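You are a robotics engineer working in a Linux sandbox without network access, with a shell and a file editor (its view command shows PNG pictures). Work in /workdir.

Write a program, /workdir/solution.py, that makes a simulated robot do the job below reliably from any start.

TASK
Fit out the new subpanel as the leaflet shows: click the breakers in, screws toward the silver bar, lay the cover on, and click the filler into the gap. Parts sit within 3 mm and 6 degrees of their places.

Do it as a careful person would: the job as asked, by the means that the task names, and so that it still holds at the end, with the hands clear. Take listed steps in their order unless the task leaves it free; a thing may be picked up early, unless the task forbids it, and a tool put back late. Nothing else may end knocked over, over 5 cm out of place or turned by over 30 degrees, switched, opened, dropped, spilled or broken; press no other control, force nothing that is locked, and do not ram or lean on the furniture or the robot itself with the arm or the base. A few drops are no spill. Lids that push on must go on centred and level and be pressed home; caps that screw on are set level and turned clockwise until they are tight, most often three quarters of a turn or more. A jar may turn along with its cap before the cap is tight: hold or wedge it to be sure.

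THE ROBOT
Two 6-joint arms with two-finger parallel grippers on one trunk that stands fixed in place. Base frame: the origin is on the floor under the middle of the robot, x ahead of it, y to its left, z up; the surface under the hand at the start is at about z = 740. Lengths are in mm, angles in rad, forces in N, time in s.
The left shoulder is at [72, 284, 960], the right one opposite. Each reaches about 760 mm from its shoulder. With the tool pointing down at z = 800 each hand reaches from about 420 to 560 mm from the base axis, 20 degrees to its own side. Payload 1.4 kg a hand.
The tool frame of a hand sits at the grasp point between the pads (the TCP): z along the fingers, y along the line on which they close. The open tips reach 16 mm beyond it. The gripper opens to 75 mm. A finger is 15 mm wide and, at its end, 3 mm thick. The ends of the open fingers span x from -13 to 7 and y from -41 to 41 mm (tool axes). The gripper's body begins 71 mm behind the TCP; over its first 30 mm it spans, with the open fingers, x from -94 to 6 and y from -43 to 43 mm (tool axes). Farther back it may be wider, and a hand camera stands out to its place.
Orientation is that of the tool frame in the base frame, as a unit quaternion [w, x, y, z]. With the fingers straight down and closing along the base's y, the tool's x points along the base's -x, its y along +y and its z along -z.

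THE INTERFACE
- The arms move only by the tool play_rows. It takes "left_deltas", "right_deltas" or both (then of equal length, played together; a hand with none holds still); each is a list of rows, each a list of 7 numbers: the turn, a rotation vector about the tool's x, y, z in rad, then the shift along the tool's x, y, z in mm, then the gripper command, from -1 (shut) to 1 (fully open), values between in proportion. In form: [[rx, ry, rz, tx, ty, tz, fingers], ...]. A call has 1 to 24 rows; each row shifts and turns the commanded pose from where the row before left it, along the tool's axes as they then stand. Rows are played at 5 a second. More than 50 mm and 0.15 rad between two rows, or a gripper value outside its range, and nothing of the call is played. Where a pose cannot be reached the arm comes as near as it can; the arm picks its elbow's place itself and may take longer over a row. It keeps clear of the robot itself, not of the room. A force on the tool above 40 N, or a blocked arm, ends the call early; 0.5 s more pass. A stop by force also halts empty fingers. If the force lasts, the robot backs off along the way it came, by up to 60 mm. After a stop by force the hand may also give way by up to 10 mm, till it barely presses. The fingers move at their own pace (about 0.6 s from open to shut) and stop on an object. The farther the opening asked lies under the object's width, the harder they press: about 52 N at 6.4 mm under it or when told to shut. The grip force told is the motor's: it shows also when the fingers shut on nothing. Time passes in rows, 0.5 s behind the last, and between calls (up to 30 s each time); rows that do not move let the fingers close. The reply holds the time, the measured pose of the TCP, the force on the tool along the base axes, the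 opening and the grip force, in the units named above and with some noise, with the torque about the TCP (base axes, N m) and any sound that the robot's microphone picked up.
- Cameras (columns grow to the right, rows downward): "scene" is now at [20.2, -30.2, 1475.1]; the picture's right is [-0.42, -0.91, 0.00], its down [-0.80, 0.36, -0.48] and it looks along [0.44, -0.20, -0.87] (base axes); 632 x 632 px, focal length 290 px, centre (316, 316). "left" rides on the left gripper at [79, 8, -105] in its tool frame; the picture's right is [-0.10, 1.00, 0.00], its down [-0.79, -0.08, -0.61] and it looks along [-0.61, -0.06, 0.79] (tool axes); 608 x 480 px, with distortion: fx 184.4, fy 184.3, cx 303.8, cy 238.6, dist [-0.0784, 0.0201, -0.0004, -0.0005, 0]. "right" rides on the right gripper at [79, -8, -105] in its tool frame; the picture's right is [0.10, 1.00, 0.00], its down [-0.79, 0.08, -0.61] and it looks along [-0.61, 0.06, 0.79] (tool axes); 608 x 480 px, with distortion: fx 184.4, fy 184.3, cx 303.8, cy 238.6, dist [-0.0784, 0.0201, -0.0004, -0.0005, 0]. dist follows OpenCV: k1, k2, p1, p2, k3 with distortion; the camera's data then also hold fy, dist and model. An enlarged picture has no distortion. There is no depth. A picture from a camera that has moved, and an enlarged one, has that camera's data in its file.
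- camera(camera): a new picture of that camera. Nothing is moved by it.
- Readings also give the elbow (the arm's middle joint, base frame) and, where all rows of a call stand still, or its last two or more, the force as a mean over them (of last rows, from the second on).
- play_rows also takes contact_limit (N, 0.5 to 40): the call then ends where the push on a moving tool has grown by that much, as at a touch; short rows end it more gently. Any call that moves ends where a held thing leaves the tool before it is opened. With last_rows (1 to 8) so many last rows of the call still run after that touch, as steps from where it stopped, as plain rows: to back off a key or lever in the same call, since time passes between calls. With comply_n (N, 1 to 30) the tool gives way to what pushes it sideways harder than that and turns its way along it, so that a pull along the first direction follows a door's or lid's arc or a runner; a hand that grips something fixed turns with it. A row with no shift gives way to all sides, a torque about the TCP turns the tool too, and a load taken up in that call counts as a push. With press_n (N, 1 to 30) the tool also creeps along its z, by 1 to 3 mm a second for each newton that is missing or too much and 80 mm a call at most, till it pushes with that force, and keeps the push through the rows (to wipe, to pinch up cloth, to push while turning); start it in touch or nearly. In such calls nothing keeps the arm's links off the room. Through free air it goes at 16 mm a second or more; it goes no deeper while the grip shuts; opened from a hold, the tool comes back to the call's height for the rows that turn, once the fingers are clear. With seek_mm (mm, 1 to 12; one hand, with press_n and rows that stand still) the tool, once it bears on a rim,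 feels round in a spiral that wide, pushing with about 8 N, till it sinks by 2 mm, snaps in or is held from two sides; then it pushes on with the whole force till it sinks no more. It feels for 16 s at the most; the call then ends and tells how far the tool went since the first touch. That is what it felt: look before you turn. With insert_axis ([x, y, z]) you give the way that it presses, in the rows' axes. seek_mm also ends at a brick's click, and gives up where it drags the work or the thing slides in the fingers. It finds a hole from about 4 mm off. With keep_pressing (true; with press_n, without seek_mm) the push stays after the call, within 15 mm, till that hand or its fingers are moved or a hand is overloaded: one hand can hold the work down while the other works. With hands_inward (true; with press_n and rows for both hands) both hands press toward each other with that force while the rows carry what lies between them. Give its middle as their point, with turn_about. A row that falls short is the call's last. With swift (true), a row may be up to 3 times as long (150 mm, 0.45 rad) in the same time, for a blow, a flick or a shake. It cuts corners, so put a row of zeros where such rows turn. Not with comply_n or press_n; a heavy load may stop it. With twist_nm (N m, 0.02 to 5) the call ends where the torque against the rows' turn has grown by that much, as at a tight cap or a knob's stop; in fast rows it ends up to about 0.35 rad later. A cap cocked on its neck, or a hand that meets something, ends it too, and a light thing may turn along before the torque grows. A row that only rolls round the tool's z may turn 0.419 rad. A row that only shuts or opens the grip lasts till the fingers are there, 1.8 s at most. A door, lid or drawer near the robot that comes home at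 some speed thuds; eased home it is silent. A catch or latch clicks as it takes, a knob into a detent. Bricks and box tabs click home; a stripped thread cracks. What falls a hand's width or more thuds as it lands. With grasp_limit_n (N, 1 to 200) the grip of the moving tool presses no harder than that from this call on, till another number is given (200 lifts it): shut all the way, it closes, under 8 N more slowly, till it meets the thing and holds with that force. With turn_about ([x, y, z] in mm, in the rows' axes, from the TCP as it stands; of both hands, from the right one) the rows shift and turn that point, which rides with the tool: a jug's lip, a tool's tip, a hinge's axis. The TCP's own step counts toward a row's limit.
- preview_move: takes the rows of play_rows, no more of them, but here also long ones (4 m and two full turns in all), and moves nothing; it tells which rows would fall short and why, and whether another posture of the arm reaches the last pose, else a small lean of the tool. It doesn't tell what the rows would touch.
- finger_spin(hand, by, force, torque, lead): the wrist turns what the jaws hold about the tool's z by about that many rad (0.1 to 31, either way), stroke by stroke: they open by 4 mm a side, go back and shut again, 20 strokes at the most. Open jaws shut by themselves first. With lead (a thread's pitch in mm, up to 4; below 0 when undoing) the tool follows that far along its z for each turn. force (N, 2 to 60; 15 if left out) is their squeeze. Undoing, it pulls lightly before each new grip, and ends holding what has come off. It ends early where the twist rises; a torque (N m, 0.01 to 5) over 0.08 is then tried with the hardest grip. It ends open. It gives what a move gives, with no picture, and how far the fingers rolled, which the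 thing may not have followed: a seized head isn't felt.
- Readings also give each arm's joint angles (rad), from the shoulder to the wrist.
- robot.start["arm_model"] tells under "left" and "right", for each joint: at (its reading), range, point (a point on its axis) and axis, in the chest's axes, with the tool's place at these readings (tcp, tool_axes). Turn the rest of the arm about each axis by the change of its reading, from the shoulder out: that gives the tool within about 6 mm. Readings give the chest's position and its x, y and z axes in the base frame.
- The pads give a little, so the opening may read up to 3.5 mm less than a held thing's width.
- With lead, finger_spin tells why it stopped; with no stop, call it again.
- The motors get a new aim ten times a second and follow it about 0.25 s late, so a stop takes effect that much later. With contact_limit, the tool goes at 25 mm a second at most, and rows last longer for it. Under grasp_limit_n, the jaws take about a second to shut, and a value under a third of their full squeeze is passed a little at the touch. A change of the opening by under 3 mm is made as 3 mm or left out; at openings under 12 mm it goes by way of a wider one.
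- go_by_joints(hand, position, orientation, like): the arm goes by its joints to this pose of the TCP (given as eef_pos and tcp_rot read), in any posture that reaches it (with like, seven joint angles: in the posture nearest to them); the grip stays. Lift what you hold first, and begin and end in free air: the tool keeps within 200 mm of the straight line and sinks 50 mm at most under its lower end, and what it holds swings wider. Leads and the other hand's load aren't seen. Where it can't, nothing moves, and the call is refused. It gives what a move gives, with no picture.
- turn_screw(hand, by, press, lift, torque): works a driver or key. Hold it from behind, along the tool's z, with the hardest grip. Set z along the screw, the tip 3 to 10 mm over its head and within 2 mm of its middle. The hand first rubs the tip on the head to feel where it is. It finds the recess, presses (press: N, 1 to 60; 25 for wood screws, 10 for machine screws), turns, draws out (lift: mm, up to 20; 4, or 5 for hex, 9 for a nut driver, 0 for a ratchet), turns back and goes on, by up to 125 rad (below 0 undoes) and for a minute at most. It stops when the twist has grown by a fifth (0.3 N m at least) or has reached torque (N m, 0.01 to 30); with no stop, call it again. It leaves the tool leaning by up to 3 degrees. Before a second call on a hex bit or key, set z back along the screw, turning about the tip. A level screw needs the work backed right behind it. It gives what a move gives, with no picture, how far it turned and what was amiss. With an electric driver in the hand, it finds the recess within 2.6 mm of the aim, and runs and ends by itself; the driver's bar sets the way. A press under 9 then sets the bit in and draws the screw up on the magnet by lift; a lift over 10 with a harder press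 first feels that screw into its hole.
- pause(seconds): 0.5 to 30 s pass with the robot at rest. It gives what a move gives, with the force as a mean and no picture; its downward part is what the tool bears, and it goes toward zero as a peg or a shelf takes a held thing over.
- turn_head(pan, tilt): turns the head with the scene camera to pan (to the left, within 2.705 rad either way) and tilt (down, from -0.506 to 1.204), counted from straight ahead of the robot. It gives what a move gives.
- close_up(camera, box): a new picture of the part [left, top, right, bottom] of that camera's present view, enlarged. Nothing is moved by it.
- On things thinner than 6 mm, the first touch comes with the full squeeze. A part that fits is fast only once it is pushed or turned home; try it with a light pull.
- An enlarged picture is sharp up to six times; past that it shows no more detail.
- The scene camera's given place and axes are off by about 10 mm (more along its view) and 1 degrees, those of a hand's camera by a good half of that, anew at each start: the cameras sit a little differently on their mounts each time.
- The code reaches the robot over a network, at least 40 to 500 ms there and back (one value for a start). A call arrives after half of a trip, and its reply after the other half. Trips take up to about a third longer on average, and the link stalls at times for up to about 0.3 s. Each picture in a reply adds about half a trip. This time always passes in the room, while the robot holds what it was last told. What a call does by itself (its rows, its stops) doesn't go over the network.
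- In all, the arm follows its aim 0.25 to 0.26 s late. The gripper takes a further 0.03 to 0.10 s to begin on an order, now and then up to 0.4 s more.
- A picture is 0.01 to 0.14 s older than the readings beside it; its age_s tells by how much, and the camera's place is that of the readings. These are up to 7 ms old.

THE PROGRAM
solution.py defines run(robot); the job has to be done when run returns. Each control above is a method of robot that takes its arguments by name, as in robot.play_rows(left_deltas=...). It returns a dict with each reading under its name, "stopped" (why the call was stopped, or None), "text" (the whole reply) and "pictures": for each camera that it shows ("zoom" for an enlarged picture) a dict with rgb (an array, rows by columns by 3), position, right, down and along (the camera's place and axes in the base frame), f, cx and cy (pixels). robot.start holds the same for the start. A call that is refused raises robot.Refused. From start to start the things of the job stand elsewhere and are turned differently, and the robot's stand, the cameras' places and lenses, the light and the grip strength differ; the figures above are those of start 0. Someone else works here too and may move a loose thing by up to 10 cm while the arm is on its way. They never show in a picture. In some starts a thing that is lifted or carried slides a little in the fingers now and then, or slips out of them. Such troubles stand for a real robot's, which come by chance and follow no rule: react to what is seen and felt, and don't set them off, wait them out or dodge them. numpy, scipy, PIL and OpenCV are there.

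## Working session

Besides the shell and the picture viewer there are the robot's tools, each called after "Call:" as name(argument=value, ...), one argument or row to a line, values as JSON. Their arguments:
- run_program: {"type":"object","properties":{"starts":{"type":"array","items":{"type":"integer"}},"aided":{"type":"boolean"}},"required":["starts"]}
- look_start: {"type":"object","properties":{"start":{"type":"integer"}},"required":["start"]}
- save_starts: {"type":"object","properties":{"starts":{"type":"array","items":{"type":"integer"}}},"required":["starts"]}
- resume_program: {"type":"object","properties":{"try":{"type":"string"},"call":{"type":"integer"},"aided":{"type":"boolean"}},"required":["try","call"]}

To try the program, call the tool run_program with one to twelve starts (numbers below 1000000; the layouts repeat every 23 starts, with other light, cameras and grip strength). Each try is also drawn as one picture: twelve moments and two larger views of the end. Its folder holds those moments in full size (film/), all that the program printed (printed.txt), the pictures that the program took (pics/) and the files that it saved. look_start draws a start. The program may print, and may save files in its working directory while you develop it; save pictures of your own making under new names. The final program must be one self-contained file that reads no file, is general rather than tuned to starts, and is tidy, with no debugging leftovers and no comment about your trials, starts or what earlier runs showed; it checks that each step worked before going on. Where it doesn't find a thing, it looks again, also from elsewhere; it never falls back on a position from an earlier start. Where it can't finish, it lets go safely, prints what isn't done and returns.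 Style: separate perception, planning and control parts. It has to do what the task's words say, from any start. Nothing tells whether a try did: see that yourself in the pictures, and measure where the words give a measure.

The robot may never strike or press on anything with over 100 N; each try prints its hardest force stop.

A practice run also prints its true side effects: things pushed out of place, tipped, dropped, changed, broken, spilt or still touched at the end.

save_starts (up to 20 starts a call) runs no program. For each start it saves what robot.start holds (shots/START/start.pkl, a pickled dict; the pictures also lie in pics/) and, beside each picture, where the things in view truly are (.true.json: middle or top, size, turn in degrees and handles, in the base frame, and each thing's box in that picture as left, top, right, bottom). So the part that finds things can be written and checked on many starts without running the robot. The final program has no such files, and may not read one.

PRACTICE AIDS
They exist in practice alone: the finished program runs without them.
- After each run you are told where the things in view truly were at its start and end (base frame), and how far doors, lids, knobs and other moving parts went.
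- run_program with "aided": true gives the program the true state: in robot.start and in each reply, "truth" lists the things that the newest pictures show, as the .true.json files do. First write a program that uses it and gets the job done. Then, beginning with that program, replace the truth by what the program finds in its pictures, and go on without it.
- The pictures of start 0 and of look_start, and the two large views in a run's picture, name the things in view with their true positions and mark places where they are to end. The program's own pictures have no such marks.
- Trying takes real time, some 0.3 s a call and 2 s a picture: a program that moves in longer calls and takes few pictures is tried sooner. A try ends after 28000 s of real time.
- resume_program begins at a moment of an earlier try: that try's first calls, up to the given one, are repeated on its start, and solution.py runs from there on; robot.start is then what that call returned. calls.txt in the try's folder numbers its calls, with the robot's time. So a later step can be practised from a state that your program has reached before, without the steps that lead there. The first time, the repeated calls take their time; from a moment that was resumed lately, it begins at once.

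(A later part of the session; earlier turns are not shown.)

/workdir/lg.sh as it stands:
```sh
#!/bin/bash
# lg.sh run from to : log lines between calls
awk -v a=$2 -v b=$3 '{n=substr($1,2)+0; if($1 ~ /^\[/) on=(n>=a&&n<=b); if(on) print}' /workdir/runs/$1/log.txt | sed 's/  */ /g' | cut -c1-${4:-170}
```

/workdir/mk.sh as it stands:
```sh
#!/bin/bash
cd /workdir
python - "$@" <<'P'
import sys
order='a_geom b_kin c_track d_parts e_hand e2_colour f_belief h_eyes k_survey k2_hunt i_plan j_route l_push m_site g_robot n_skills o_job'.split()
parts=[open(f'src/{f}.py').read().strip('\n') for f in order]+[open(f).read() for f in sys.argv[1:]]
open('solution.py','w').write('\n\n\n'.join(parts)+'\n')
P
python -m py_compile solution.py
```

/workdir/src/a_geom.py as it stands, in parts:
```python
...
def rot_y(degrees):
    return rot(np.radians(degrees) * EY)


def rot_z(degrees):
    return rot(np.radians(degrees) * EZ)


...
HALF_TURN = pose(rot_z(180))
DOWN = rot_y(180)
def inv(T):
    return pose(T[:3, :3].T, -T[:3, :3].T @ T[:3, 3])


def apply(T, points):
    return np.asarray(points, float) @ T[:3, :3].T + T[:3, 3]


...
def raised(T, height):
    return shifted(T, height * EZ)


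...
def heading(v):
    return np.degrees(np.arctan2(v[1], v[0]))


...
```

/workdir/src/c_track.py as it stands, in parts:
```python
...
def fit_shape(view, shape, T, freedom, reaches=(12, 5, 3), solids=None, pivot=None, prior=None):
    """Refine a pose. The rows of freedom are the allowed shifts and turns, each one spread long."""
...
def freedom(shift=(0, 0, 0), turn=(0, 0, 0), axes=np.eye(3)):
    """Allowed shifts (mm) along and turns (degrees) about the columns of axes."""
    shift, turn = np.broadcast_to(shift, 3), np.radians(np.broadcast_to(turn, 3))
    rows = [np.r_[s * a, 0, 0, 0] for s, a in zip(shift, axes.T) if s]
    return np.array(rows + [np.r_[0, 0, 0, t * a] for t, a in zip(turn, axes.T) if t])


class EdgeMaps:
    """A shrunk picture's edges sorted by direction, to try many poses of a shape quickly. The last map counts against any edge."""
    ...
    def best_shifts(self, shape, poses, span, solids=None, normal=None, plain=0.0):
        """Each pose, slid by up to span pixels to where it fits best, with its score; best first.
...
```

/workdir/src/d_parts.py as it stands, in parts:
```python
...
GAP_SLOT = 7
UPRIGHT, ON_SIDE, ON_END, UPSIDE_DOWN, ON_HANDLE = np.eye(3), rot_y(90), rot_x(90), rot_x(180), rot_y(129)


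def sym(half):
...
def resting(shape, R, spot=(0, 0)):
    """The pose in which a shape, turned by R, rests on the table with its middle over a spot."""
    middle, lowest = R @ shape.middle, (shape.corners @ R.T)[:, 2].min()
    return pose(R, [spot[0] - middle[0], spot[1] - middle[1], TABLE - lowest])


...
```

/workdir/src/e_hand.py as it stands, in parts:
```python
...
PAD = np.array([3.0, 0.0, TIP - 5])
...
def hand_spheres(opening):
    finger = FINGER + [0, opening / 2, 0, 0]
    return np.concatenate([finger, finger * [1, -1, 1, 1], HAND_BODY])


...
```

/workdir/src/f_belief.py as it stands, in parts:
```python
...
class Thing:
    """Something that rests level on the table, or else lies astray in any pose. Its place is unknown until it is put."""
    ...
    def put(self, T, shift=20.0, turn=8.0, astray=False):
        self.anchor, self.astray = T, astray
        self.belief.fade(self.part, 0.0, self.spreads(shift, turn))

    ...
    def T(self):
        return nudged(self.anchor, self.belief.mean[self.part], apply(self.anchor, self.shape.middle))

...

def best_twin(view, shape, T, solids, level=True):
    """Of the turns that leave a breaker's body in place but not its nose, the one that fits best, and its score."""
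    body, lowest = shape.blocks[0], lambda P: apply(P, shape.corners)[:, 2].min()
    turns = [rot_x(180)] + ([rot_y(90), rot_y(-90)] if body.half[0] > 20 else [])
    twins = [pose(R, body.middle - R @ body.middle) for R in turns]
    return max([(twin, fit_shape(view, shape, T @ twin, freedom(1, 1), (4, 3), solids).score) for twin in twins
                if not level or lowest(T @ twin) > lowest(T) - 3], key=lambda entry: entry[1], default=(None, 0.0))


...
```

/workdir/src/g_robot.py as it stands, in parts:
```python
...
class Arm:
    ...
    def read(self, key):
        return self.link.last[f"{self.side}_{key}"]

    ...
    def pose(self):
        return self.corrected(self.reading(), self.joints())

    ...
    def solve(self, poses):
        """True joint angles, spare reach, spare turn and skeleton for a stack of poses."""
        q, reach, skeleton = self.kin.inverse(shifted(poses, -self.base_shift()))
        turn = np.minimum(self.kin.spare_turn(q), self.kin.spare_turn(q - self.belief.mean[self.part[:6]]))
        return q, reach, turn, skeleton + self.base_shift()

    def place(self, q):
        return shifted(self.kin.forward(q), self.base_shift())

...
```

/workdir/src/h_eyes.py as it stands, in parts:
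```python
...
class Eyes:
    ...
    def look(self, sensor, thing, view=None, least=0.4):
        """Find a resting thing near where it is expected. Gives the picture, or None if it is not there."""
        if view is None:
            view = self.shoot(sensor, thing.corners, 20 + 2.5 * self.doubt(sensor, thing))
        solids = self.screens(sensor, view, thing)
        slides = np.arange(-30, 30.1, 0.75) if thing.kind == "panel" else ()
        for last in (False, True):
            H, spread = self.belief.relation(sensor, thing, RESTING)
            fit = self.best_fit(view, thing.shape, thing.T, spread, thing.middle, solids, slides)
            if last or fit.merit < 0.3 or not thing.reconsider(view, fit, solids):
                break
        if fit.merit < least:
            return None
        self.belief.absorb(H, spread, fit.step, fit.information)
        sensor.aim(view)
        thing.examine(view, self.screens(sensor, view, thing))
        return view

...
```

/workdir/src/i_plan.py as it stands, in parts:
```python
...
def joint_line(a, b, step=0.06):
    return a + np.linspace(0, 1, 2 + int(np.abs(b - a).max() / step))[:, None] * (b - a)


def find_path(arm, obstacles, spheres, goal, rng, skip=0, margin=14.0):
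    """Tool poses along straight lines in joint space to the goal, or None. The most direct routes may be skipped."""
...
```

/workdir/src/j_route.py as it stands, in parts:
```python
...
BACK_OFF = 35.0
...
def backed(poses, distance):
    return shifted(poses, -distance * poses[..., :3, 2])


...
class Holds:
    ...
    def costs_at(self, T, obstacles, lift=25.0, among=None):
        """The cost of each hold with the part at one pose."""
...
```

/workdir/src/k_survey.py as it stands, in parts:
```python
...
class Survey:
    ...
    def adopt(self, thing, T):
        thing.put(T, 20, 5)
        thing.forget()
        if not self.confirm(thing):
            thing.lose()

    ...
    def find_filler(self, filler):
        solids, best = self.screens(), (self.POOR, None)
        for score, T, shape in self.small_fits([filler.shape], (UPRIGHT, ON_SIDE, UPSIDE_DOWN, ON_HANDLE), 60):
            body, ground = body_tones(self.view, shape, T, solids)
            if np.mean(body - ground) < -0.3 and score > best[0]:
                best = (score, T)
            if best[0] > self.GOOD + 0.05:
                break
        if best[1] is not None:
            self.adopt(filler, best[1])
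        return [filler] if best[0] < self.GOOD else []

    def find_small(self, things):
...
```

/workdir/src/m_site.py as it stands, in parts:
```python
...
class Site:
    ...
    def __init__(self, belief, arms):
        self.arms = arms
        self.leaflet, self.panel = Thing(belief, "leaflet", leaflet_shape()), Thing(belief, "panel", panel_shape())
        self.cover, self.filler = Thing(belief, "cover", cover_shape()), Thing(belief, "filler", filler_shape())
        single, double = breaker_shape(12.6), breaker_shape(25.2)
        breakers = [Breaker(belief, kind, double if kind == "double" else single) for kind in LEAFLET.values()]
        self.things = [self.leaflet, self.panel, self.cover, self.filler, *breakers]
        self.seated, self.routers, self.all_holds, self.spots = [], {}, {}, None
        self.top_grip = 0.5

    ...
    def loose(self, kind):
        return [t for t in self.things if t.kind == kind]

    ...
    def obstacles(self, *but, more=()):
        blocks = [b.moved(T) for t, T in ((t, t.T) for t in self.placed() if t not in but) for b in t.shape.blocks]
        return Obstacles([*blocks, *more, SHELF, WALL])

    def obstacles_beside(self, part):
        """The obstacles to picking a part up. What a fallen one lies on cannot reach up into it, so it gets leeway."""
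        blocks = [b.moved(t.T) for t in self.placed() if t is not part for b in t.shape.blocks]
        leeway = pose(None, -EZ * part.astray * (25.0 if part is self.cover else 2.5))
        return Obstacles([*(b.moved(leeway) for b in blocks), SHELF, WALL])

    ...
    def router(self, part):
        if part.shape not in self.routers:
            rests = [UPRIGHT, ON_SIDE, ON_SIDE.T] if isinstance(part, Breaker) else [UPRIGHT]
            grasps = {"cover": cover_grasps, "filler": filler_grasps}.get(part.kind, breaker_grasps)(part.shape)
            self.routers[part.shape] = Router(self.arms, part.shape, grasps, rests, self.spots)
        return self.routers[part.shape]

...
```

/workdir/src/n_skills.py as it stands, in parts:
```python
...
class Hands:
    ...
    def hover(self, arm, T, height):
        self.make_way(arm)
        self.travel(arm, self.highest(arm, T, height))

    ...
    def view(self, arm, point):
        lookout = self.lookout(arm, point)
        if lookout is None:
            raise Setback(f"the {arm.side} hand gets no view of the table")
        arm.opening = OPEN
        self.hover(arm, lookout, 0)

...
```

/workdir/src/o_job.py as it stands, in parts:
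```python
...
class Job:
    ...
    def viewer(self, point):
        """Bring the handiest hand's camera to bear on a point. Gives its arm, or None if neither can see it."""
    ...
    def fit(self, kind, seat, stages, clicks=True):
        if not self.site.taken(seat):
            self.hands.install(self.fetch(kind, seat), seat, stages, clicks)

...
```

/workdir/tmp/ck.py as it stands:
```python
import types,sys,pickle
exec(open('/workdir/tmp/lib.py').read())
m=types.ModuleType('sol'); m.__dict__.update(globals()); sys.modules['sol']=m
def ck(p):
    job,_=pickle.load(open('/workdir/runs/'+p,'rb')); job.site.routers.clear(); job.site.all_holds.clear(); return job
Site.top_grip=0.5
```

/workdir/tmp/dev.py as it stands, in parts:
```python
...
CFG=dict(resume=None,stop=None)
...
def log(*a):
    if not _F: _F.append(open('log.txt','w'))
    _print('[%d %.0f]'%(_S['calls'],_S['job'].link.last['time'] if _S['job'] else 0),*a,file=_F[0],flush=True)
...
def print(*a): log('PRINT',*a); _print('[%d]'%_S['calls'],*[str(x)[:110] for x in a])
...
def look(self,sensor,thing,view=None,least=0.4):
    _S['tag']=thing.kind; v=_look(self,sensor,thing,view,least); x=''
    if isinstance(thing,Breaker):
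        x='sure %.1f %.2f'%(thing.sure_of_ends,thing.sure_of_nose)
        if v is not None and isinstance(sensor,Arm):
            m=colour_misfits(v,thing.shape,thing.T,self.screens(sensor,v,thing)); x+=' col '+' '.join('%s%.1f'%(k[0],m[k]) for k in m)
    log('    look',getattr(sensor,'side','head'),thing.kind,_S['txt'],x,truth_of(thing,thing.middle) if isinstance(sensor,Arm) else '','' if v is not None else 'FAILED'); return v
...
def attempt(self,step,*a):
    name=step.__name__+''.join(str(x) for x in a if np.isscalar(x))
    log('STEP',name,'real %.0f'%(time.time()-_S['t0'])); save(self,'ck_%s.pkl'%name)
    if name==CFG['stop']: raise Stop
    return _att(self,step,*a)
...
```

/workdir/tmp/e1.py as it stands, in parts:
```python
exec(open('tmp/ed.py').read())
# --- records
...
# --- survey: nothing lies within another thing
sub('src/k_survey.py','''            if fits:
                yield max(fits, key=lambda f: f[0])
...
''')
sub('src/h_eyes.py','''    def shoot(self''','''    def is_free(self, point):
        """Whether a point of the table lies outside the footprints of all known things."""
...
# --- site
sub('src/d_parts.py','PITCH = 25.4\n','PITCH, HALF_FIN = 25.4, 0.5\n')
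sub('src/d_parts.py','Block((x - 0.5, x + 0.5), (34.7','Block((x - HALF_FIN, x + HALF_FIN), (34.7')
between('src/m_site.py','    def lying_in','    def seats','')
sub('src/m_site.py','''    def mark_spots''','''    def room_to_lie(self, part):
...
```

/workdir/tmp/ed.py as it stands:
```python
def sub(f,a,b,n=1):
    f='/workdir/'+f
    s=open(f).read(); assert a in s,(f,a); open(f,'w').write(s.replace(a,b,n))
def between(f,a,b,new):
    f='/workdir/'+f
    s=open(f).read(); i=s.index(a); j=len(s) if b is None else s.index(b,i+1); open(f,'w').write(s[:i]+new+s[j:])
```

```bash
cd /workdir; cat > tmp/t1.py <<'E'
exec(open('tmp/ck.py').read())
job=ck('046_start32/ck_fit_breaker10.pkl'); s=job.site; arm=job.arms[1]; t=s.loose('twenty')[0]
for sw,el,ro in itertools.product((-22,0,22),(20,25,31),(-90,90)):
    R=rot_z(heading(t.middle-arm.kin.base))@rot_z(sw)@rot_y(el-90)@DOWN@rot_z(ro)
    start=pose(R,apply(t.T,np.array([-22.7,-14.4,28.2]))-R@PAD); above=raised(start,45)
    goal=t.T@HALF_TURN@inv(t.T)@above
    a,b=arm.solve(np.array([raised(above,30),goal]))[0]
    P=arm.place(joint_line(a,b,0.09)[1:])
    print(sw,el,ro,P[0,:3,3].round(),P[11,:3,3].round(),goal[:3,3].round(),len(P),find_path(arm,s.obstacles(),hand_spheres(0),goal,np.random.default_rng(0)) is None)
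E
python tmp/t1.py; python - <<'E'
import cv2,numpy as np
L=[('11',178),('11',179),('26',193),('26',194),('26',195),('26',232),('32',162),('32',163),('26',1)]
ims=[cv2.resize(cv2.imread('/workdir/runs/046_start%s/n%03d.jpg'%x),(530,418)) for x in L]
cv2.imwrite('/workdir/tmp/a.png',np.vstack([np.hstack(ims[k:k+3]) for k in (0,3,6)]))
E
```

```text
-22 20 -90 [ 623. -320.  844.] [ 681. -311.  747.] [ 623. -300.  681.] 32 True
-22 20 90 [ 622. -322.  848.] [ 678. -304.  776.] [ 625. -294.  681.] 39 True
-22 25 -90 [ 626. -320.  845.] [ 702. -308.  747.] [ 624. -300.  681.] 32 True
-22 25 90 [ 625. -322.  849.] [ 709. -302.  775.] [ 625. -294.  681.] 39 True
-22 31 -90 [ 630. -319.  846.] [ 736. -304.  742.] [ 624. -300.  680.] 31 True
-22 31 90 [ 626. -323.  851.] [ 715. -302.  785.] [ 625. -294.  680.] 40 True
0 20 -90 [ 622. -324.  848.] [ 679. -315.  766.] [ 624. -296.  681.] 32 True
0 20 90 [ 625. -329.  848.] [ 713. -328.  782.] [ 627. -291.  681.] 39 True
0 25 -90 [ 627. -324.  849.] [ 713. -312.  763.] [ 624. -297.  681.] 31 True
0 25 90 [ 626. -329.  849.] [ 717. -329.  791.] [ 627. -292.  681.] 40 True
0 31 -90 [ 630. -324.  850.] [ 731. -312.  768.] [ 624. -297.  680.] 30 True
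0 31 90 [ 627. -329.  851.] [ 725. -329.  798.] [ 628. -292.  680.] 40 True
22 20 -90 [ 630. -331.  850.] [ 724. -331.  791.] [ 625. -293.  681.] 29 True
22 20 90 [ 628. -334.  847.] [ 733. -352.  804.] [ 630. -290.  681.] 42 True
22 25 -90 [ 632. -331.  852.] [ 733. -330.  800.] [ 626. -293.  681.] 28 True
22 25 90 [ 629. -334.  848.] [ 738. -354.  809.] [ 631. -290.  681.] 42 True
22 31 -90 [ 633. -331.  854.] [ 742. -330.  811.] [ 626. -294.  680.] 28 True
22 31 90 [ 630. -334.  849.] [ 744. -355.  812.] [ 631. -290.  680.] 42 True[ WARN:0@0.017] global loadsave.cpp:275 findDecoder imread_('/workdir/runs/046_start26/n232.jpg'): can't open/read file: check file path/integrity
Traceback (most recent call last):
  File "<stdin>", line 3, in <module>
cv2.error: OpenCV(4.12.0) /io/opencv/modules/imgproc/src/resize.cpp:4208: error: (-215:Assertion failed) !ssize.empty() in function 'resize'
```

```bash
cd /workdir; grep -l "#232" runs/046*/log.txt; python - <<'E'
import cv2,numpy as np
L=[('11',178),('11',179),('26',193),('26',194),('26',195),('23',232),('32',162),('32',163),('11',1)]
ims=[cv2.resize(cv2.imread('/workdir/runs/046_start%s/n%03d.jpg'%x),(530,418)) for x in L]
cv2.imwrite('/workdir/tmp/a.png',np.vstack([np.hstack(ims[k:k+3]) for k in (0,3,6)]))
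E
./lg.sh 046_start26 1236 1300 170 | grep -v "look head [lp]"; ./lg.sh 046_start11 0 80 170 | grep -E "filler|look_near|PRINT"
```

```text
runs/046_start23/log.txt
runs/046_start28/log.txt
[1246 1687] look head filler #192 sc 0.68 least 0.67 merit 0.68 moved [-0.1 -0.1 -0. ] 0.0deg 
[1246 1687] survey [('lea', [843, -137]), ('pan', [478, -41]), ('fil', [436, -560])]
[1246 1687] pick right filler N+90/70 [ 435.8 -560.5 752.4]
[1248 1698] look right filler #193 sc 0.29 least 0.23 merit 0.28 moved [ 0.7 -7. 1.1] 0.9deg FAILED
[1248 1698] PRINT Setback: the filler is not where it was
[1258 1702] look head filler #193 sc 0.68 least 0.67 merit 0.68 moved [-0. 0.1 -0. ] 0.4deg 
[1258 1702] survey [('lea', [843, -137]), ('pan', [478, -41]), ('fil', [436, -561])]
[1258 1702] pick right filler N+90/70 [ 435.8 -560.5 752.4]
[1261 1715] look right filler #194 sc 0.33 least 0.24 merit 0.33 moved [ 0.7 -2.9 0.9] 0.8deg FAILED
[1261 1715] PRINT Setback: the filler is not where it was
[1273 1723] look head filler #194 sc 0.69 least 0.68 merit 0.69 moved [ 0. 0. -0.] 1.4deg 
[1276 1732] look right filler #195 sc 0.47 least 0.45 merit 0.46 moved [ 0.1 -5.6 3.1] 0.8deg FAILED
[1276 1732] look_for_fallen filler [ 435.8 -560.5 752.4]
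[1280 1737] hunt #196 17s [ 412. -537.] T:[ 433. -569. 750.] t0 | 1.91 [ 434. -559. 751.] t44 | 1.90 [ 437. -563. 750.] t5 | 1.89 [ 433. -557. 753.] t44
[1283 1756] look right panel #197 sc 0.50 least 0.34 merit 0.50 moved [-3.7 -2. -6.4] 0.7deg 
[1284 1756] choose True [ 437.4 -562.7 749.6] t5 True
[1284 1756] look head filler #206 sc 0.80 least 0.80 merit 0.80 moved [ 0.8 -1. -1.3] 0.4deg 
[1284 1756] look right filler #207 sc 0.72 least 0.72 merit 0.72 moved [-0.5 -0.1 -1. ] 0.4deg 
[1284 1756] survey [('lea', [843, -137]), ('pan', [478, -41]), ('fil', [438, -564])]
[1284 1756] pick right filler N-12/60 [ 438.2 -564.1 747.7]
[1287 1765] look right filler #208 sc 0.77 least 0.77 merit 0.77 moved [-0.9 -0.6 1.2] 3.3deg 
[1290 1768] look right filler #209 sc 0.69 least 0.69 merit 0.69 moved [ 0.4 -0.5 0.3] 0.9deg 
[1298 1776] opening 0 -> 11.1 [-0.2, 0.3, 0.7]
[1300 1778] inhand #210 sc 0.66 least 0.55 merit 0.66 moved [-0.2 -0.2 0.1] 0.9deg off nominal [ 0.5 -0. 0. ] [ 0.1 -0.9 -0.1] 
[12 8] look head filler #0 sc 0.60 least 0.60 merit 0.60 moved [ 0. -0.2 -0. ] 1.5deg 
[14 44] look right filler #1 sc 0.47 least 0.39 merit 0.45 moved [ 1.8 -35.3 13.2] 4.8deg FAILED
[14 44] look_near (650, -150)
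[16 49] look_near (650, 150)
[21 66] look_near (650, -450)
[26 84] look_near (650, 450)
[31 102] look_near (370, -150)
[36 117] look_near (370, 150)
[42 134] look left filler #2 sc 0.55 least 0.50 merit 0.55 moved [ 6.4 -15.5 3.9] 1.1deg T:[ 141. -664.] tilt0 
[47 153] look right filler #3 sc 0.06 least 0.03 merit 0.06 moved [-0.5 -2.3 0. ] 0.9deg T:[ 141. -664.] tilt0 FAILED
[47 153] look_near (370, -450)
[50 157] look right filler #4 sc 0.62 least 0.58 merit 0.62 moved [-0.3 0.9 2. ] 0.7deg T:[ 206. -164.] tilt0 
[52 166] look right filler #5 sc 0.41 least 0.35 merit 0.40 moved [ 1.5 -5.2 0.3] 2.3deg T:[ 206. -164.] tilt0 FAILED
[52 166] look_near (370, 450)
[55 172] look left filler #6 sc 0.49 least 0.47 merit 0.49 moved [ 0.2 -0.7 0. ] 0.7deg T:[ 210. -962.] tilt0 
[57 180] look left filler #7 sc 0.43 least 0.30 merit 0.40 moved [ 8.4 13.9 3.8] 2.7deg T:[ 210. -962.] tilt0 FAILED
```

View /workdir/tmp/a.png

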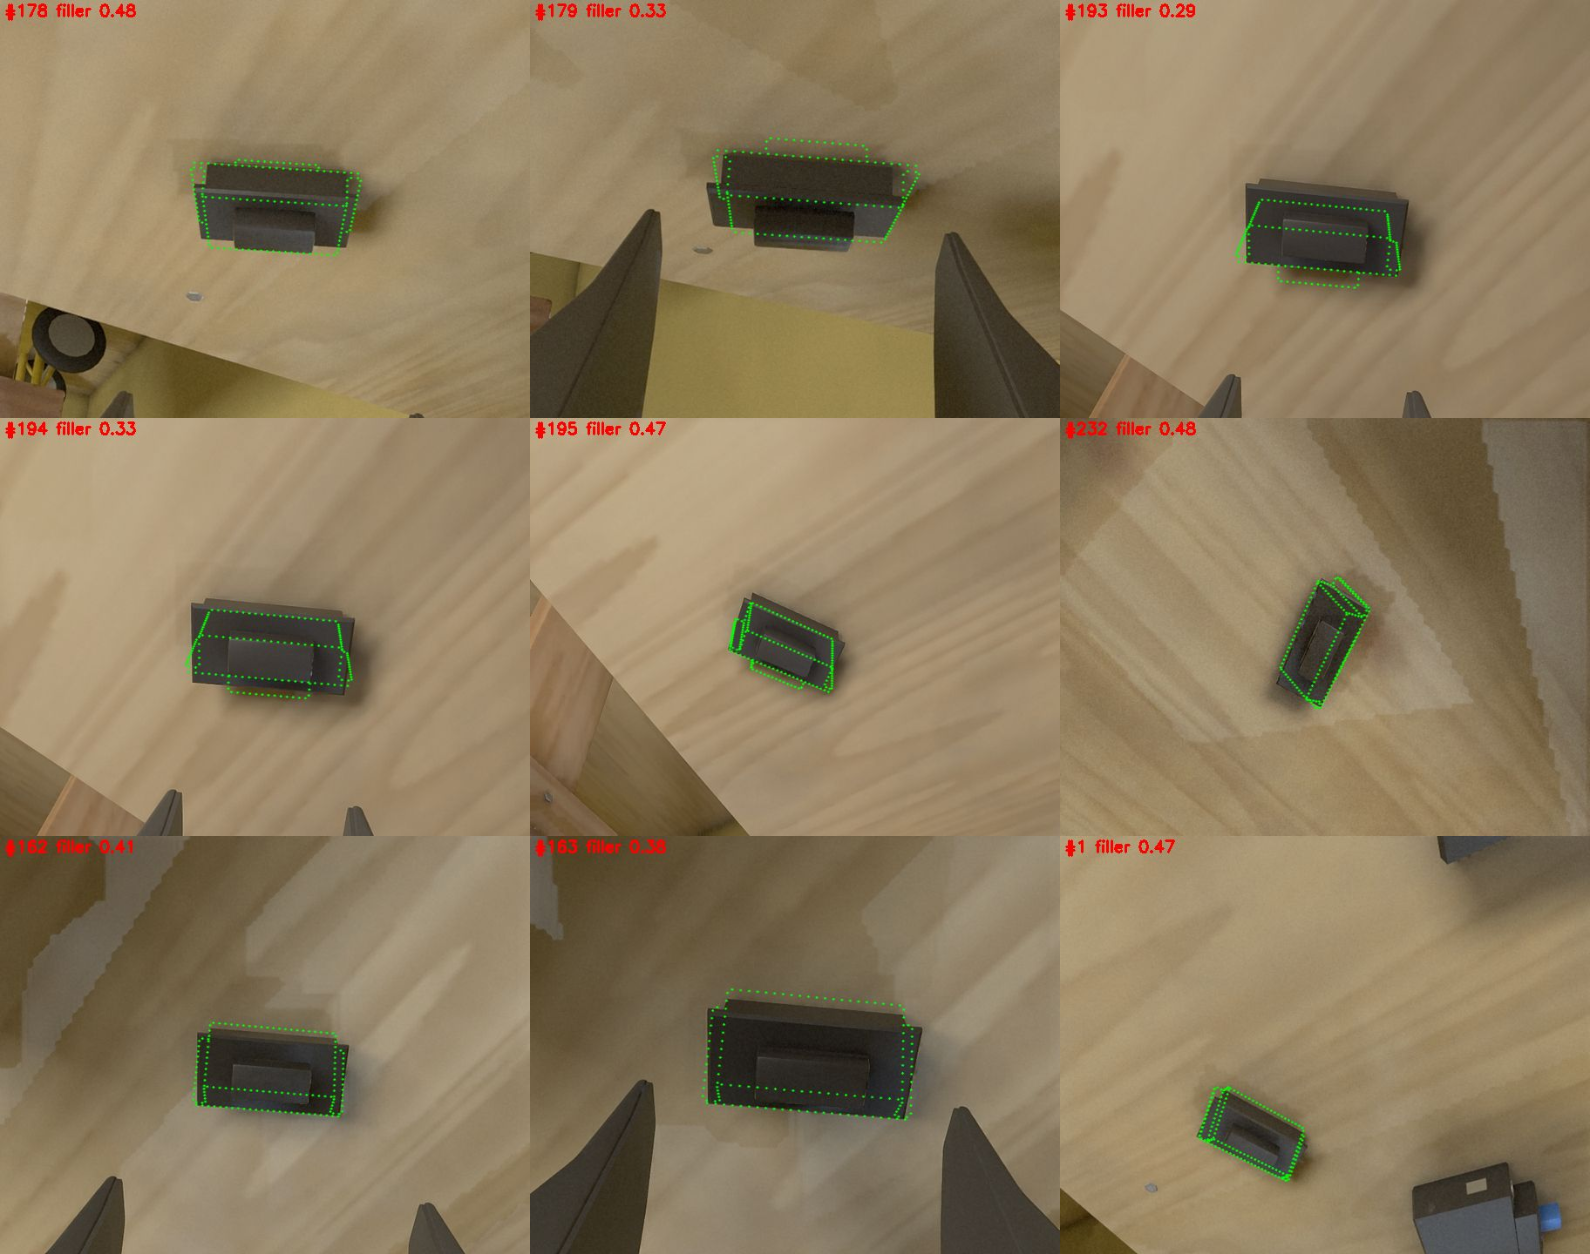

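```bash
cd /workdir; sed -n '/^def freedom/,$p' src/c_track.py | head -150; cat src/a_geom.py | sed -n '/^def spun/,/^def /p'
```

```text
def freedom(shift=(0, 0, 0), turn=(0, 0, 0), axes=np.eye(3)):
    """Allowed shifts (mm) along and turns (degrees) about the columns of axes."""
    shift, turn = np.broadcast_to(shift, 3), np.radians(np.broadcast_to(turn, 3))
    rows = [np.r_[s * a, 0, 0, 0] for s, a in zip(shift, axes.T) if s]
    return np.array(rows + [np.r_[0, 0, 0, t * a] for t, a in zip(turn, axes.T) if t])


class EdgeMaps:
    """A shrunk picture's edges sorted by direction, to try many poses of a shape quickly. The last map counts against any edge."""

    BINS = 12

    def __init__(self, view, shrink):
        self.view, self.shrink = view, shrink
        small = blurred(view.tone, 0.35 * shrink)[::shrink, ::shrink]
        dx, dy = cv2.Sobel(small, -1, 1, 0) / 4, cv2.Sobel(small, -1, 0, 1) / 4
        xx, yy, xy = (dx * dx).sum(2), (dy * dy).sum(2), (dx * dy).sum(2)
        power = np.hypot(xx - yy, 2 * xy)
        direction = np.arctan2(2 * xy, xx - yy)
        strength = power / (power + 0.2 ** 2)
        shares = [np.maximum(np.cos(direction - 2 * np.pi * k / self.BINS), 0) ** 3 for k in range(self.BINS)]
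        self.maps = np.array([blurred(strength * share, 0.8) for share in shares] + [-strength], np.float32)

    def erase(self, points):
        """Leave out the edges within the outline of some points."""
        self.maps[:, outline_mask(self.maps.shape[1:], self.view.project(points) / self.shrink)] = 0

    def best_shifts(self, shape, poses, span, solids=None, normal=None, plain=0.0):
        """Each pose, slid by up to span pixels to where it fits best, with its score; best first.

        With plain, edges within the shape's faces count against it by that weight.
        """
        view, n = self.view, int(np.ceil(span / self.shrink))
        padded = np.pad(self.maps, ((0, 0), (n, n + 1), (n, n + 1)))
        windows = np.lib.stride_tricks.sliding_window_view(padded, (2 * n + 1, 2 * n + 1), (1, 2))
        results = []
        for T in poses:
            edges = Edges(view, shape, T, 0, solids)
            if edges.weights.sum() < 4:
                continue
            every = slice(None, None, 1 + len(edges.points) // 300)
            pixels, weights = edges.pixels[every], edges.weights[every] / edges.weights[every].sum()
            angle = np.arctan2(edges.across[every, 1], edges.across[every, 0])
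            bins = np.round(angle / np.pi * self.BINS).astype(int) % self.BINS
            if plain:
                inner = face_pixels(view, shape, T, shape.plain, solids)
                pixels, bins = np.concatenate([pixels, inner]), np.r_[bins, [self.BINS] * len(inner)].astype(int)
                weights = np.r_[weights, [plain / (len(inner) + 1)] * len(inner)]
            column, row = np.round(pixels / self.shrink).astype(int).T
            scores = np.tensordot(weights.astype(np.float32), windows[bins, row, column], 1)
            dv, du = np.unravel_index(scores.argmax(), scores.shape)
            middle = apply(T, edges.points.mean(0))
            plane = view.T[:3, 2] if normal is None else normal
            sideways = np.linalg.svd(plane[None])[2][1:]
            per_mm = view.project(middle + sideways) - view.project(middle)
            step = np.linalg.solve(per_mm.T, (np.array([du, dv]) - n) * self.shrink) @ sideways
            results.append((float(scores.max()), shifted(T, step)))
        return sorted(results, key=lambda r: -r[0])
def spun(T, pivot, degrees):
    """T turned about the vertical through a point given in its own frame."""
    return nudged(T, np.r_[0, 0, 0, 0, 0, np.radians(degrees)], apply(T, pivot))


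def heading(v):
```

```bash
cd /workdir; python - <<'E'
exec(open('tmp/ed.py').read())
sub('src/f_belief.py','''def best_twin(view''','''class Filler(Thing):
    """It is so small and dark that only a close view tells on which of its sides it lies."""

    def reconsider(self, view, fit, solids):
        shape, middle = self.shape, apply(fit.T, self.shape.middle)
        if self.astray or np.linalg.norm(middle - view.T[:3, 3]) > 550:
            return False
        turns = [rot_z(heading(self.T[:3, 1]) - 90) @ end[:3, :3] @ R for R in FILLER_RESTS for end in (np.eye(4), HALF_TURN)]
        poses = [resting(shape, R, self.middle) for R in turns if abs(R[2] @ self.T[2, :3]) < 0.9 or R[2, 2] * self.T[2, 2] < 0]
        fits = [fit_shape(view, shape, fit.T @ inv(self.T) @ T, freedom((5, 5, 3), (1, 1, 3)), (12, 8, 4, 3), solids) for T in poses]
        best = int(np.argmax([f.quality for f in fits]))
        if fits[best].quality < fit.quality + 0.03:
            return False
        self.put(poses[best], 6, 4)
        return True


def best_twin(view''')
sub('src/d_parts.py','''rot_y(129)
''','''rot_y(129)
FILLER_RESTS = (UPRIGHT, ON_SIDE, UPSIDE_DOWN, ON_HANDLE)
''')
sub('src/k_survey.py','(UPRIGHT, ON_SIDE, UPSIDE_DOWN, ON_HANDLE), 60','FILLER_RESTS, 60')
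sub('src/k_survey.py','''        if best[1] is not None:
            self.adopt(filler, best[1])
        return [filler] if best[0] < self.GOOD else []
''','''        if best[1] is None:
            return []
        self.adopt(filler, best[1])
        return [filler] if best[0] < self.GOOD or best[1][2, 2] < 0.9 else []
''')
sub('src/m_site.py','Thing(belief, "filler"','Filler(belief, "filler"')
sub('src/h_eyes.py','fit.merit < 0.3 or','fit.merit < 0.2 or')
E
grep -n "ON_HANDLE\|UPSIDE_DOWN\|HALF_TURN =" src/*; sed -n '/def router/,/def push_for/p' src/m_site.py
```

```text
src/a_geom.py:49:HALF_TURN = pose(rot_z(180))
src/d_parts.py:11:UPRIGHT, ON_SIDE, ON_END, UPSIDE_DOWN, ON_HANDLE = np.eye(3), rot_y(90), rot_x(90), rot_x(180), rot_y(129)
src/d_parts.py:12:FILLER_RESTS = (UPRIGHT, ON_SIDE, UPSIDE_DOWN, ON_HANDLE)
    def router(self, part):
        if part.shape not in self.routers:
            rests = [UPRIGHT, ON_SIDE, ON_SIDE.T] if isinstance(part, Breaker) else [UPRIGHT]
            grasps = {"cover": cover_grasps, "filler": filler_grasps}.get(part.kind, breaker_grasps)(part.shape)
            self.routers[part.shape] = Router(self.arms, part.shape, grasps, rests, self.spots)
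        return self.routers[part.shape]

    def odd_hold(self, part):
        """For a part that lies in an odd way: the cost, arm and grasp of the best hold to lift it and tip it flat."""
        if part.shape not in self.all_holds:
            grasps = (odd_breaker_grasps if isinstance(part, Breaker) else odd_filler_grasps)(part.shape)
            self.all_holds[part.shape] = Holds(self.arms, self.router(part).grasps + grasps)
        holds, obstacles = self.all_holds[part.shape], self.obstacles(part)
        costs = holds.costs_at(part.T, self.obstacles_beside(part))
        options = [(3 * cost + self.leaning_place(arm, part, grasp, inv(grasp.T), obstacles, 2)[0], arm, grasp)
                   for cost, (arm, grasp) in zip(costs, holds.holds) if np.isfinite(cost)]
        return min(options, key=lambda option: option[0], default=(np.inf, None, None))

    def leaning_place(self, arm, part, grasp, hold, obstacles, spots=15):
        """The cost and the pose on the table from which a held part best tips into a usual way of lying."""
        room = obstacles.clearance(np.insert(self.spots, 2, TABLE + 30, 1)[:, None], 0.0, cap=120, table=False)
        away = np.abs(np.linalg.norm(self.spots - arm.kin.base[:2], axis=1) - 400)
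        best, edge = (np.inf, None), brink(self.spots, self.spots)
        ups = (POSTURES @ hold[:3, :3])[:, 2]
        rests = tipped(part.shape, ups)
        usual = np.maximum(rests[:, 2], np.abs(rests[:, 0]) if isinstance(part, Breaker) else -1)
        angles = np.arccos(np.minimum([usual, np.sum(ups * rests, 1)], 1))
        tipping = 3 * angles[0] + 2.5 * angles[1] + 4 * POSTURES[:, 2, 1] ** 2
        for k in np.argsort(0.3 * away + 100 * edge - room)[:spots]:
            turns = rot_z(heading(self.spots[k] - arm.kin.base[:2])) @ POSTURES @ hold[:3, :3]
            places = np.array([resting(part.shape, R, self.spots[k]) for R in turns])
            tools = places @ inv(hold)
            costs = tipping + strain(arm, tools) + crowding(arm, obstacles, tools, grasp)
            best = min(best, (costs.min() + shortfall(room[k], 55, 110) + edge[k], places[costs.argmin()]), key=lambda b: b[0])
        return best

    def lies_oddly(self, part):
        usual = part.T[2, 2] > 0.9 or isinstance(part, Breaker) and abs(part.T[2, 0]) > 0.9
        return part is not self.cover and (part.astray or not usual)

    def seats(self):
        """The seats that are still free, each with a part for it."""
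        seats = [(kind, breaker_seat(slot)) for slot, kind in LEAFLET.items()] + [("cover", COVER_SEAT), ("filler", FILLER_SEAT)]
        return [(self.loose(kind)[0], seat) for kind, seat in seats if not self.taken(seat)]

    def handy_panel_pose(self):
        """Where the panel should stand so that every seat is in easy reach."""
        steps = np.array([(x, y, 0) for x in range(0, -161, -20) for y in (0, -30, 30)])
        places = shifted(np.tile(self.panel.T, (len(steps), 1, 1)), steps)
        worst = np.zeros(len(places))
        for part, seat in self.seats():
            costs = [strain(arm, places @ seat @ grasp.T, 80) + grasp.penalty + 2 * (1 + grasp.T[2, 2])
                     for arm, grasp in self.router(part).holds if grasp.T[2, 2] < -0.8]
            worst = np.maximum(worst, np.minimum(np.min(costs, 0), 5))
        distance = np.linalg.norm(steps, axis=1)
        return places[np.argmin(worst + 0.004 * distance + 0.3 * (distance > 0))]

    def slot_order(self):
        """The slots from one end of the row to the other, whichever way leaves the hands more room."""
        def cost(order):
            total, before = 0.0, []
            for slot in order:
                part, T = self.loose(LEAFLET[slot])[0], self.panel.T @ breaker_seat(slot)
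                obstacles = self.obstacles(*self.loose_breakers(), more=before)
                total += min(self.router(part).costs_at(T, obstacles, 80).min(), 9)
                before = before + [b.moved(T) for b in part.shape.blocks]
            return total
        return min(sorted(LEAFLET), sorted(LEAFLET, reverse=True), key=cost)

    def in_the_way(self, goal):
        """The lane that the panel sweeps on its way to a goal, and the loose things in it."""
        X, Y = np.abs(self.panel.shape.corners).max(0)[:2] + 12
        lane = [Block(sym(X), sym(Y), (0, 60), frame=blend(self.panel.T, goal, t)) for t in (0.25, 0.5, 0.75, 1)]
        things = [t for t in self.placed() if t not in (self.panel, self.leaflet)]
        body = filled(self.panel.shape, 10)
        way = np.array([blend(self.panel.T, goal, t) for t in np.linspace(0, 1, 9)])
        rooms = [Obstacles([b.moved(t.T) for b in t.shape.blocks]).room(way, body, table=False) for t in things]
        return lane, [t for t, room in zip(things, rooms) if room.min() < min(room[0] - 1, 14)]

    def push_for(self, thing, wish):
```

```bash
cd /workdir; python - <<'E'
exec(open('tmp/ed.py').read())
between('src/f_belief.py','class Filler','def best_twin','''class Filler(Thing):
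    """It is so small and dark that only a close view tells on which of its sides it lies."""

    def reconsider(self, view, fit, solids):
        if self.astray or np.linalg.norm(self.middle - view.T[:3, 3]) > 550:
            return False
        maps, best = EdgeMaps(view, 3), (fit.quality + 0.03, self.T)
        for R, turn in itertools.product(FILLER_RESTS, (-90, 90)):
            T = resting(self.shape, rot_z(heading(self.T[:3, 1]) + turn) @ R, self.middle)
            for _, start in maps.best_shifts(self.shape, [fit.T @ inv(self.T) @ T], 45, solids):
                quality = fit_shape(view, self.shape, start, freedom(5, (1, 1, 3)), (8, 4, 3), solids).quality
                best = max(best, (quality, T), key=lambda entry: entry[0])
        if best[1][2, :3] @ self.T[2, :3] > 0.95:
            return False
        self.put(best[1], 6, 4)
        return True


''')
E
cat > tmp/cfg.py <<'E'
def main(job):
    job.attempt(job.prepare)
    s=job.site; f=s.filler
    for R in (ON_SIDE,ON_SIDE.T,UPSIDE_DOWN,ON_HANDLE,UPRIGHT):
        T=f.T; arm=job.viewer(f.middle)
        f.put(resting(f.shape,rot_z(heading(T[:3,1])-90)@R,f.middle+[3,-2,0]),5,4)
        t0=time.time(); job.eyes.look(arm,f); log('RESULT far',R[2].round(1),'->',f.T[2,:3].round(1),'%.1fs'%(time.time()-t0))
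    r=s.router(f); c=r.costs_at(f.T,s.obstacles_beside(f))
    if np.isfinite(c).any():
        arm,g=r.holds[c.argmin()]; arm.opening=g.opening; job.hands.hover(arm,backed(f.T@g.T,BACK_OFF),50)
        for R in (ON_SIDE,ON_SIDE.T,UPSIDE_DOWN,ON_HANDLE,UPRIGHT):
            f.put(resting(f.shape,rot_z(heading(f.T[:3,1])-90)@R,f.middle+[3,-2,0]),5,4)
            job.eyes.look(arm,f); log('RESULT near',R[2].round(1),'->',f.T[2,:3].round(1))
CFG['main']=main
E
./mk.sh tmp/dev.py tmp/cfg.py
```

```text
(no output)
```

Call:
run_program(
  starts=[11,26,32],
  aided=true,
)

```text
start 11: the program ran to its end; ended at 92 s after 48 calls; force stops 0; side effects: none; picture: runs/051_start11/film.png
truly, at the start (base frame, mm): new subpanel middle [492.0, -245.0, 774.0], turned 170.0 degrees; subpanel cover middle [743.0, 167.0, 750.0], turned 23.0 degrees; double breaker middle [407.0, 291.0, 765.0], turned 123.0 degrees; twenty amp breaker middle [427.0, -65.0, 752.0], turned -137.0 degrees; fifteen amp breaker middle [668.0, -593.0, 752.0], turned 111.0 degrees; ground fault breaker middle [412.0, 56.0, 752.0], turned -80.0 degrees; twenty amp breaker middle [292.0, 46.0, 752.0], turned -135.0 degrees; fifteen amp breaker middle [348.0, -469.0, 752.0], turned 131.0 degrees; fifteen amp breaker middle [457.0, -522.0, 752.0], turned 111.0 degrees; twenty amp breaker middle [581.0, -451.0, 752.0], turned -9.0 degrees; filler plate middle [554.0, -683.0, 750.0], turned -59.0 degrees
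truly, at the end (base frame, mm): new subpanel middle [492.0, -245.0, 774.0], turned 170.0 degrees; subpanel cover middle [743.0, 167.0, 750.0], turned 23.0 degrees; double breaker middle [407.0, 291.0, 765.0], turned 123.0 degrees; twenty amp breaker middle [427.0, -65.0, 752.0], turned -137.0 degrees; fifteen amp breaker middle [668.0, -593.0, 752.0], turned 111.0 degrees; ground fault breaker middle [412.0, 56.0, 752.0], turned -80.0 degrees; twenty amp breaker middle [292.0, 46.0, 752.0], turned -135.0 degrees; fifteen amp breaker middle [348.0, -469.0, 752.0], turned 131.0 degrees; fifteen amp breaker middle [457.0, -522.0, 752.0], turned 111.0 degrees; twenty amp breaker middle [581.0, -451.0, 752.0], turned -9.0 degrees; filler plate middle [554.0, -683.0, 750.0], turned -59.0 degrees

start 26: the program ran to its end; ended at 94 s after 57 calls; force stops 0; side effects: none; picture: runs/051_start26/film.png
truly, at the start (base frame, mm): new subpanel middle [591.0, -60.0, 774.0], turned -94.0 degrees; subpanel cover middle [789.0, 340.0, 750.0], turned 135.0 degrees; double breaker middle [403.0, 407.0, 765.0], turned -145.0 degrees; twenty amp breaker middle [534.0, 179.0, 752.0], turned -164.0 degrees; fifteen amp breaker middle [479.0, -284.0, 752.0], turned -146.0 degrees; ground fault breaker middle [316.0, 184.0, 752.0], turned 0.0 degrees; twenty amp breaker middle [470.0, 300.0, 752.0], turned -44.0 degrees; fifteen amp breaker middle [389.0, -416.0, 752.0], turned 133.0 degrees; fifteen amp breaker middle [535.0, -531.0, 752.0], turned 35.0 degrees; twenty amp breaker middle [611.0, -347.0, 752.0], turned 118.0 degrees; filler plate middle [433.0, -569.0, 750.0], turned -52.0 degrees
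truly, at the end (base frame, mm): new subpanel middle [591.0, -60.0, 774.0], turned -94.0 degrees; subpanel cover middle [789.0, 340.0, 750.0], turned 135.0 degrees; double breaker middle [403.0, 407.0, 765.0], turned -145.0 degrees; twenty amp breaker middle [534.0, 179.0, 752.0], turned -164.0 degrees; fifteen amp breaker middle [479.0, -284.0, 752.0], turned -146.0 degrees; ground fault breaker middle [316.0, 184.0, 752.0], turned 0.0 degrees; twenty amp breaker middle [470.0, 300.0, 752.0], turned -44.0 degrees; fifteen amp breaker middle [389.0, -416.0, 752.0], turned 133.0 degrees; fifteen amp breaker middle [535.0, -531.0, 752.0], turned 35.0 degrees; twenty amp breaker middle [611.0, -347.0, 752.0], turned 118.0 degrees; filler plate middle [433.0, -569.0, 750.0], turned -52.0 degrees
[11] Setback: not found: leaflet, filler, double, twenty, fifteen, ground fault, twenty, fifteen, fifteen, twenty

start 32: the program ran to its end; ended at 96 s after 51 calls; force stops 0; side effects: none; picture: runs/051_start32/film.png
truly, at the start (base frame, mm): new subpanel middle [595.0, -61.0, 774.0], turned -84.0 degrees; subpanel cover middle [778.0, 352.0, 750.0], turned -7.0 degrees; double breaker middle [430.0, 240.0, 765.0], turned -128.0 degrees; twenty amp breaker middle [346.0, 418.0, 752.0], turned -142.0 degrees; fifteen amp breaker middle [408.0, 20.0, 752.0], turned -87.0 degrees; ground fault breaker middle [672.0, 162.0, 752.0], turned -51.0 degrees; twenty amp breaker middle [488.0, 391.0, 752.0], turned -15.0 degrees; fifteen amp breaker middle [538.0, -533.0, 752.0], turned -131.0 degrees; fifteen amp breaker middle [476.0, -290.0, 752.0], turned -148.0 degrees; twenty amp breaker middle [644.0, -318.0, 752.0], turned 11.0 degrees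; filler plate middle [346.0, -350.0, 750.0], turned 127.0 degrees
truly, at the end (base frame, mm): new subpanel middle [595.0, -61.0, 774.0], turned -84.0 degrees; subpanel cover middle [778.0, 352.0, 750.0], turned -7.0 degrees; double breaker middle [430.0, 240.0, 765.0], turned -128.0 degrees; twenty amp breaker middle [346.0, 418.0, 752.0], turned -142.0 degrees; fifteen amp breaker middle [408.0, 20.0, 752.0], turned -87.0 degrees; ground fault breaker middle [672.0, 162.0, 752.0], turned -51.0 degrees; twenty amp breaker middle [488.0, 391.0, 752.0], turned -15.0 degrees; fifteen amp breaker middle [538.0, -533.0, 752.0], turned -131.0 degrees; fifteen amp breaker middle [476.0, -290.0, 752.0], turned -148.0 degrees; twenty amp breaker middle [644.0, -318.0, 752.0], turned 11.0 degrees; filler plate middle [346.0, -350.0, 750.0], turned 127.0 degrees
```

```bash
cd /workdir; grep -hE "RESULT|filler|Error|PRINT" runs/051_*/log.txt | grep -v survey | cut -c1-130
```

```text
[12 8]     look head filler #0 sc 0.60 least 0.60 merit 0.60 moved [-0.1 -0.1 -0. ] 1.4deg   
[15 41]     look right filler #2 sc 0.71 least 0.71 merit 0.69 moved [  0.5 -34.7  16. ] 4.2deg   
[34 81]     look right filler #8 sc 0.71 least 0.71 merit 0.70 moved [0.4 8.  0.2] 0.5deg   
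[34 81] RESULT far [-1.  0.  0.] -> [0. 0. 1.] 1.1s
[36 82]     look right filler #10 sc 0.71 least 0.71 merit 0.71 moved [-3.1  2.4  0. ] 0.2deg   
[36 82] RESULT far [1. 0. 0.] -> [0. 0. 1.] 0.9s
[38 84]     look right filler #12 sc 0.70 least 0.70 merit 0.70 moved [-2.9  2.5 -0.2] 0.2deg   
[38 84] RESULT far [ 0.  0. -1.] -> [0. 0. 1.] 0.9s
[40 85]     look right filler #14 sc 0.73 least 0.73 merit 0.73 moved [-3.   1.5  0.2] 0.3deg   
[40 85] RESULT far [-0.8  0.  -0.6] -> [0. 0. 1.] 0.9s
[42 87]     look right filler #15 sc 0.71 least 0.71 merit 0.71 moved [-3.6  1.4  0.2] 0.1deg   
[42 87] RESULT far [0. 0. 1.] -> [0. 0. 1.] 1.1s
[44 89]     look right filler #17 sc 0.72 least 0.72 merit 0.71 moved [-3.9  5.5 -1.7] 0.1deg   
[44 89] RESULT near [-1.  0.  0.] -> [0. 0. 1.]
[45 89]     look right filler #19 sc 0.72 least 0.72 merit 0.71 moved [-2.9  1.8  0.1] 0.1deg   
[45 89] RESULT near [1. 0. 0.] -> [0. 0. 1.]
[46 89]     look right filler #21 sc 0.73 least 0.73 merit 0.73 moved [-3.   2.1  0.1] 0.0deg   
[46 89] RESULT near [ 0.  0. -1.] -> [0. 0. 1.]
[47 89]     look right filler #23 sc 0.73 least 0.73 merit 0.73 moved [-3.   1.9  0.1] 0.1deg   
[47 89] RESULT near [-0.8  0.  -0.6] -> [0. 0. 1.]
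[48 89]     look right filler #24 sc 0.73 least 0.73 merit 0.73 moved [-3.   2.   0.1] 0.1deg   
[48 89] RESULT near [0. 0. 1.] -> [0. 0. 1.]
[11 9] PRINT Setback: not found: leaflet, filler, double, twenty, fifteen, ground fault, twenty, fifteen, fifteen, twenty
[20 18]     look head filler #0 sc 0.68 least 0.67 merit 0.68 moved [ 0.  0. -0.] 0.6deg   
[22 42]     look right filler #2 sc 0.77 least 0.77 merit 0.75 moved [ -8.8 -29.4   4.3] 5.5deg   T:[  5. -14.] tilt0 
[42 81]     look right filler #8 sc 0.71 least 0.71 merit 0.70 moved [7.  5.  0.1] 0.7deg   
[42 81] RESULT far [-1.  0.  0.] -> [0. 0. 1.] 1.1s
[44 82]     look right filler #10 sc 0.71 least 0.71 merit 0.71 moved [-3.   2.1  0.3] 0.2deg   
[44 82] RESULT far [1. 0. 0.] -> [0. 0. 1.] 1.0s
[46 84]     look right filler #12 sc 0.71 least 0.71 merit 0.71 moved [-2.9  2.4  0.1] 0.1deg   
[46 84] RESULT far [ 0.  0. -1.] -> [0. 0. 1.] 0.9s
[48 85]     look right filler #14 sc 0.71 least 0.71 merit 0.71 moved [-3.7  1.7  0.1] 0.1deg   
[48 85] RESULT far [-0.8  0.  -0.6] -> [0. 0. 1.] 1.1s
[50 87]     look right filler #15 sc 0.71 least 0.71 merit 0.71 moved [-3.8  1.   0.1] 0.2deg   
[50 87] RESULT far [0. 0. 1.] -> [0. 0. 1.] 1.0s
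[53 92]     look right filler #17 sc 0.79 least 0.79 merit 0.79 moved [-3.8  1.2  0.2] 0.3deg   
[53 92] RESULT near [-1.  0.  0.] -> [0. 0. 1.]
[54 92]     look right filler #19 sc 0.79 least 0.79 merit 0.79 moved [-3.  2. -0.] 0.1deg   
[54 92] RESULT near [1. 0. 0.] -> [0. 0. 1.]
[55 92]     look right filler #21 sc 0.79 least 0.79 merit 0.79 moved [-3.   2.   0.1] 0.1deg   
[55 92] RESULT near [ 0.  0. -1.] -> [0. 0. 1.]
[56 92]     look right filler #23 sc 0.79 least 0.79 merit 0.79 moved [-2.9  2.   0. ] 0.1deg   
[56 92] RESULT near [-0.8  0.  -0.6] -> [0. 0. 1.]
[57 92]     look right filler #24 sc 0.80 least 0.80 merit 0.80 moved [-3.  2.  0.] 0.1deg   
[57 92] RESULT near [0. 0. 1.] -> [0. 0. 1.]
[12 12]     look head filler #0 sc 0.67 least 0.67 merit 0.67 moved [ 0.   0.1 -0. ] 0.1deg   
[15 42]     look right filler #2 sc 0.78 least 0.78 merit 0.78 moved [  9.  -15.3   4.3] 2.8deg   T:[16. -6.] tilt0 
[37 83]     look right filler #8 sc 0.81 least 0.81 merit 0.80 moved [-0.   5.  -1.5] 0.5deg   
[37 83] RESULT far [-1.  0.  0.] -> [0. 0. 1.] 1.1s
[39 85]     look right filler #10 sc 0.81 least 0.81 merit 0.80 moved [-3.1  2.4 -0.4] 0.3deg   
[39 85] RESULT far [1. 0. 0.] -> [0. 0. 1.] 1.1s
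[41 86]     look right filler #12 sc 0.81 least 0.81 merit 0.80 moved [-2.8  2.1 -0.2] 0.2deg   
[41 86] RESULT far [ 0.  0. -1.] -> [0. 0. 1.] 1.0s
[43 88]     look right filler #14 sc 0.80 least 0.80 merit 0.80 moved [-2.4  1.8  0. ] 0.3deg   
[43 88] RESULT far [-0.8  0.  -0.6] -> [0. 0. 1.] 1.0s
[45 90]     look right filler #15 sc 0.81 least 0.81 merit 0.81 moved [-3.5  0.9 -0.2] 0.3deg   
[45 90] RESULT far [0. 0. 1.] -> [0. 0. 1.] 0.8s
[47 93]     look right filler #17 sc 0.85 least 0.85 merit 0.85 moved [-0.2  3.   1.1] 0.2deg   
[47 93] RESULT near [-1.  0.  0.] -> [0. 0. 1.]
[48 93]     look right filler #19 sc 0.86 least 0.86 merit 0.86 moved [-3.   2.   0.1] 0.0deg   
[48 93] RESULT near [1. 0. 0.] -> [0. 0. 1.]
[49 93]     look right filler #21 sc 0.86 least 0.86 merit 0.86 moved [-3.   1.9 -0. ] 0.0deg   
[49 93] RESULT near [ 0.  0. -1.] -> [0. 0. 1.]
[50 93]     look right filler #23 sc 0.85 least 0.85 merit 0.85 moved [-2.9  2.  -0. ] 0.0deg   
[50 93] RESULT near [-0.8  0.  -0.6] -> [0. 0. 1.]
[51 93]     look right filler #24 sc 0.85 least 0.85 merit 0.85 moved [-3.   2.1 -0. ] 0.1deg   
[51 93] RESULT near [0. 0. 1.] -> [0. 0. 1.]
```

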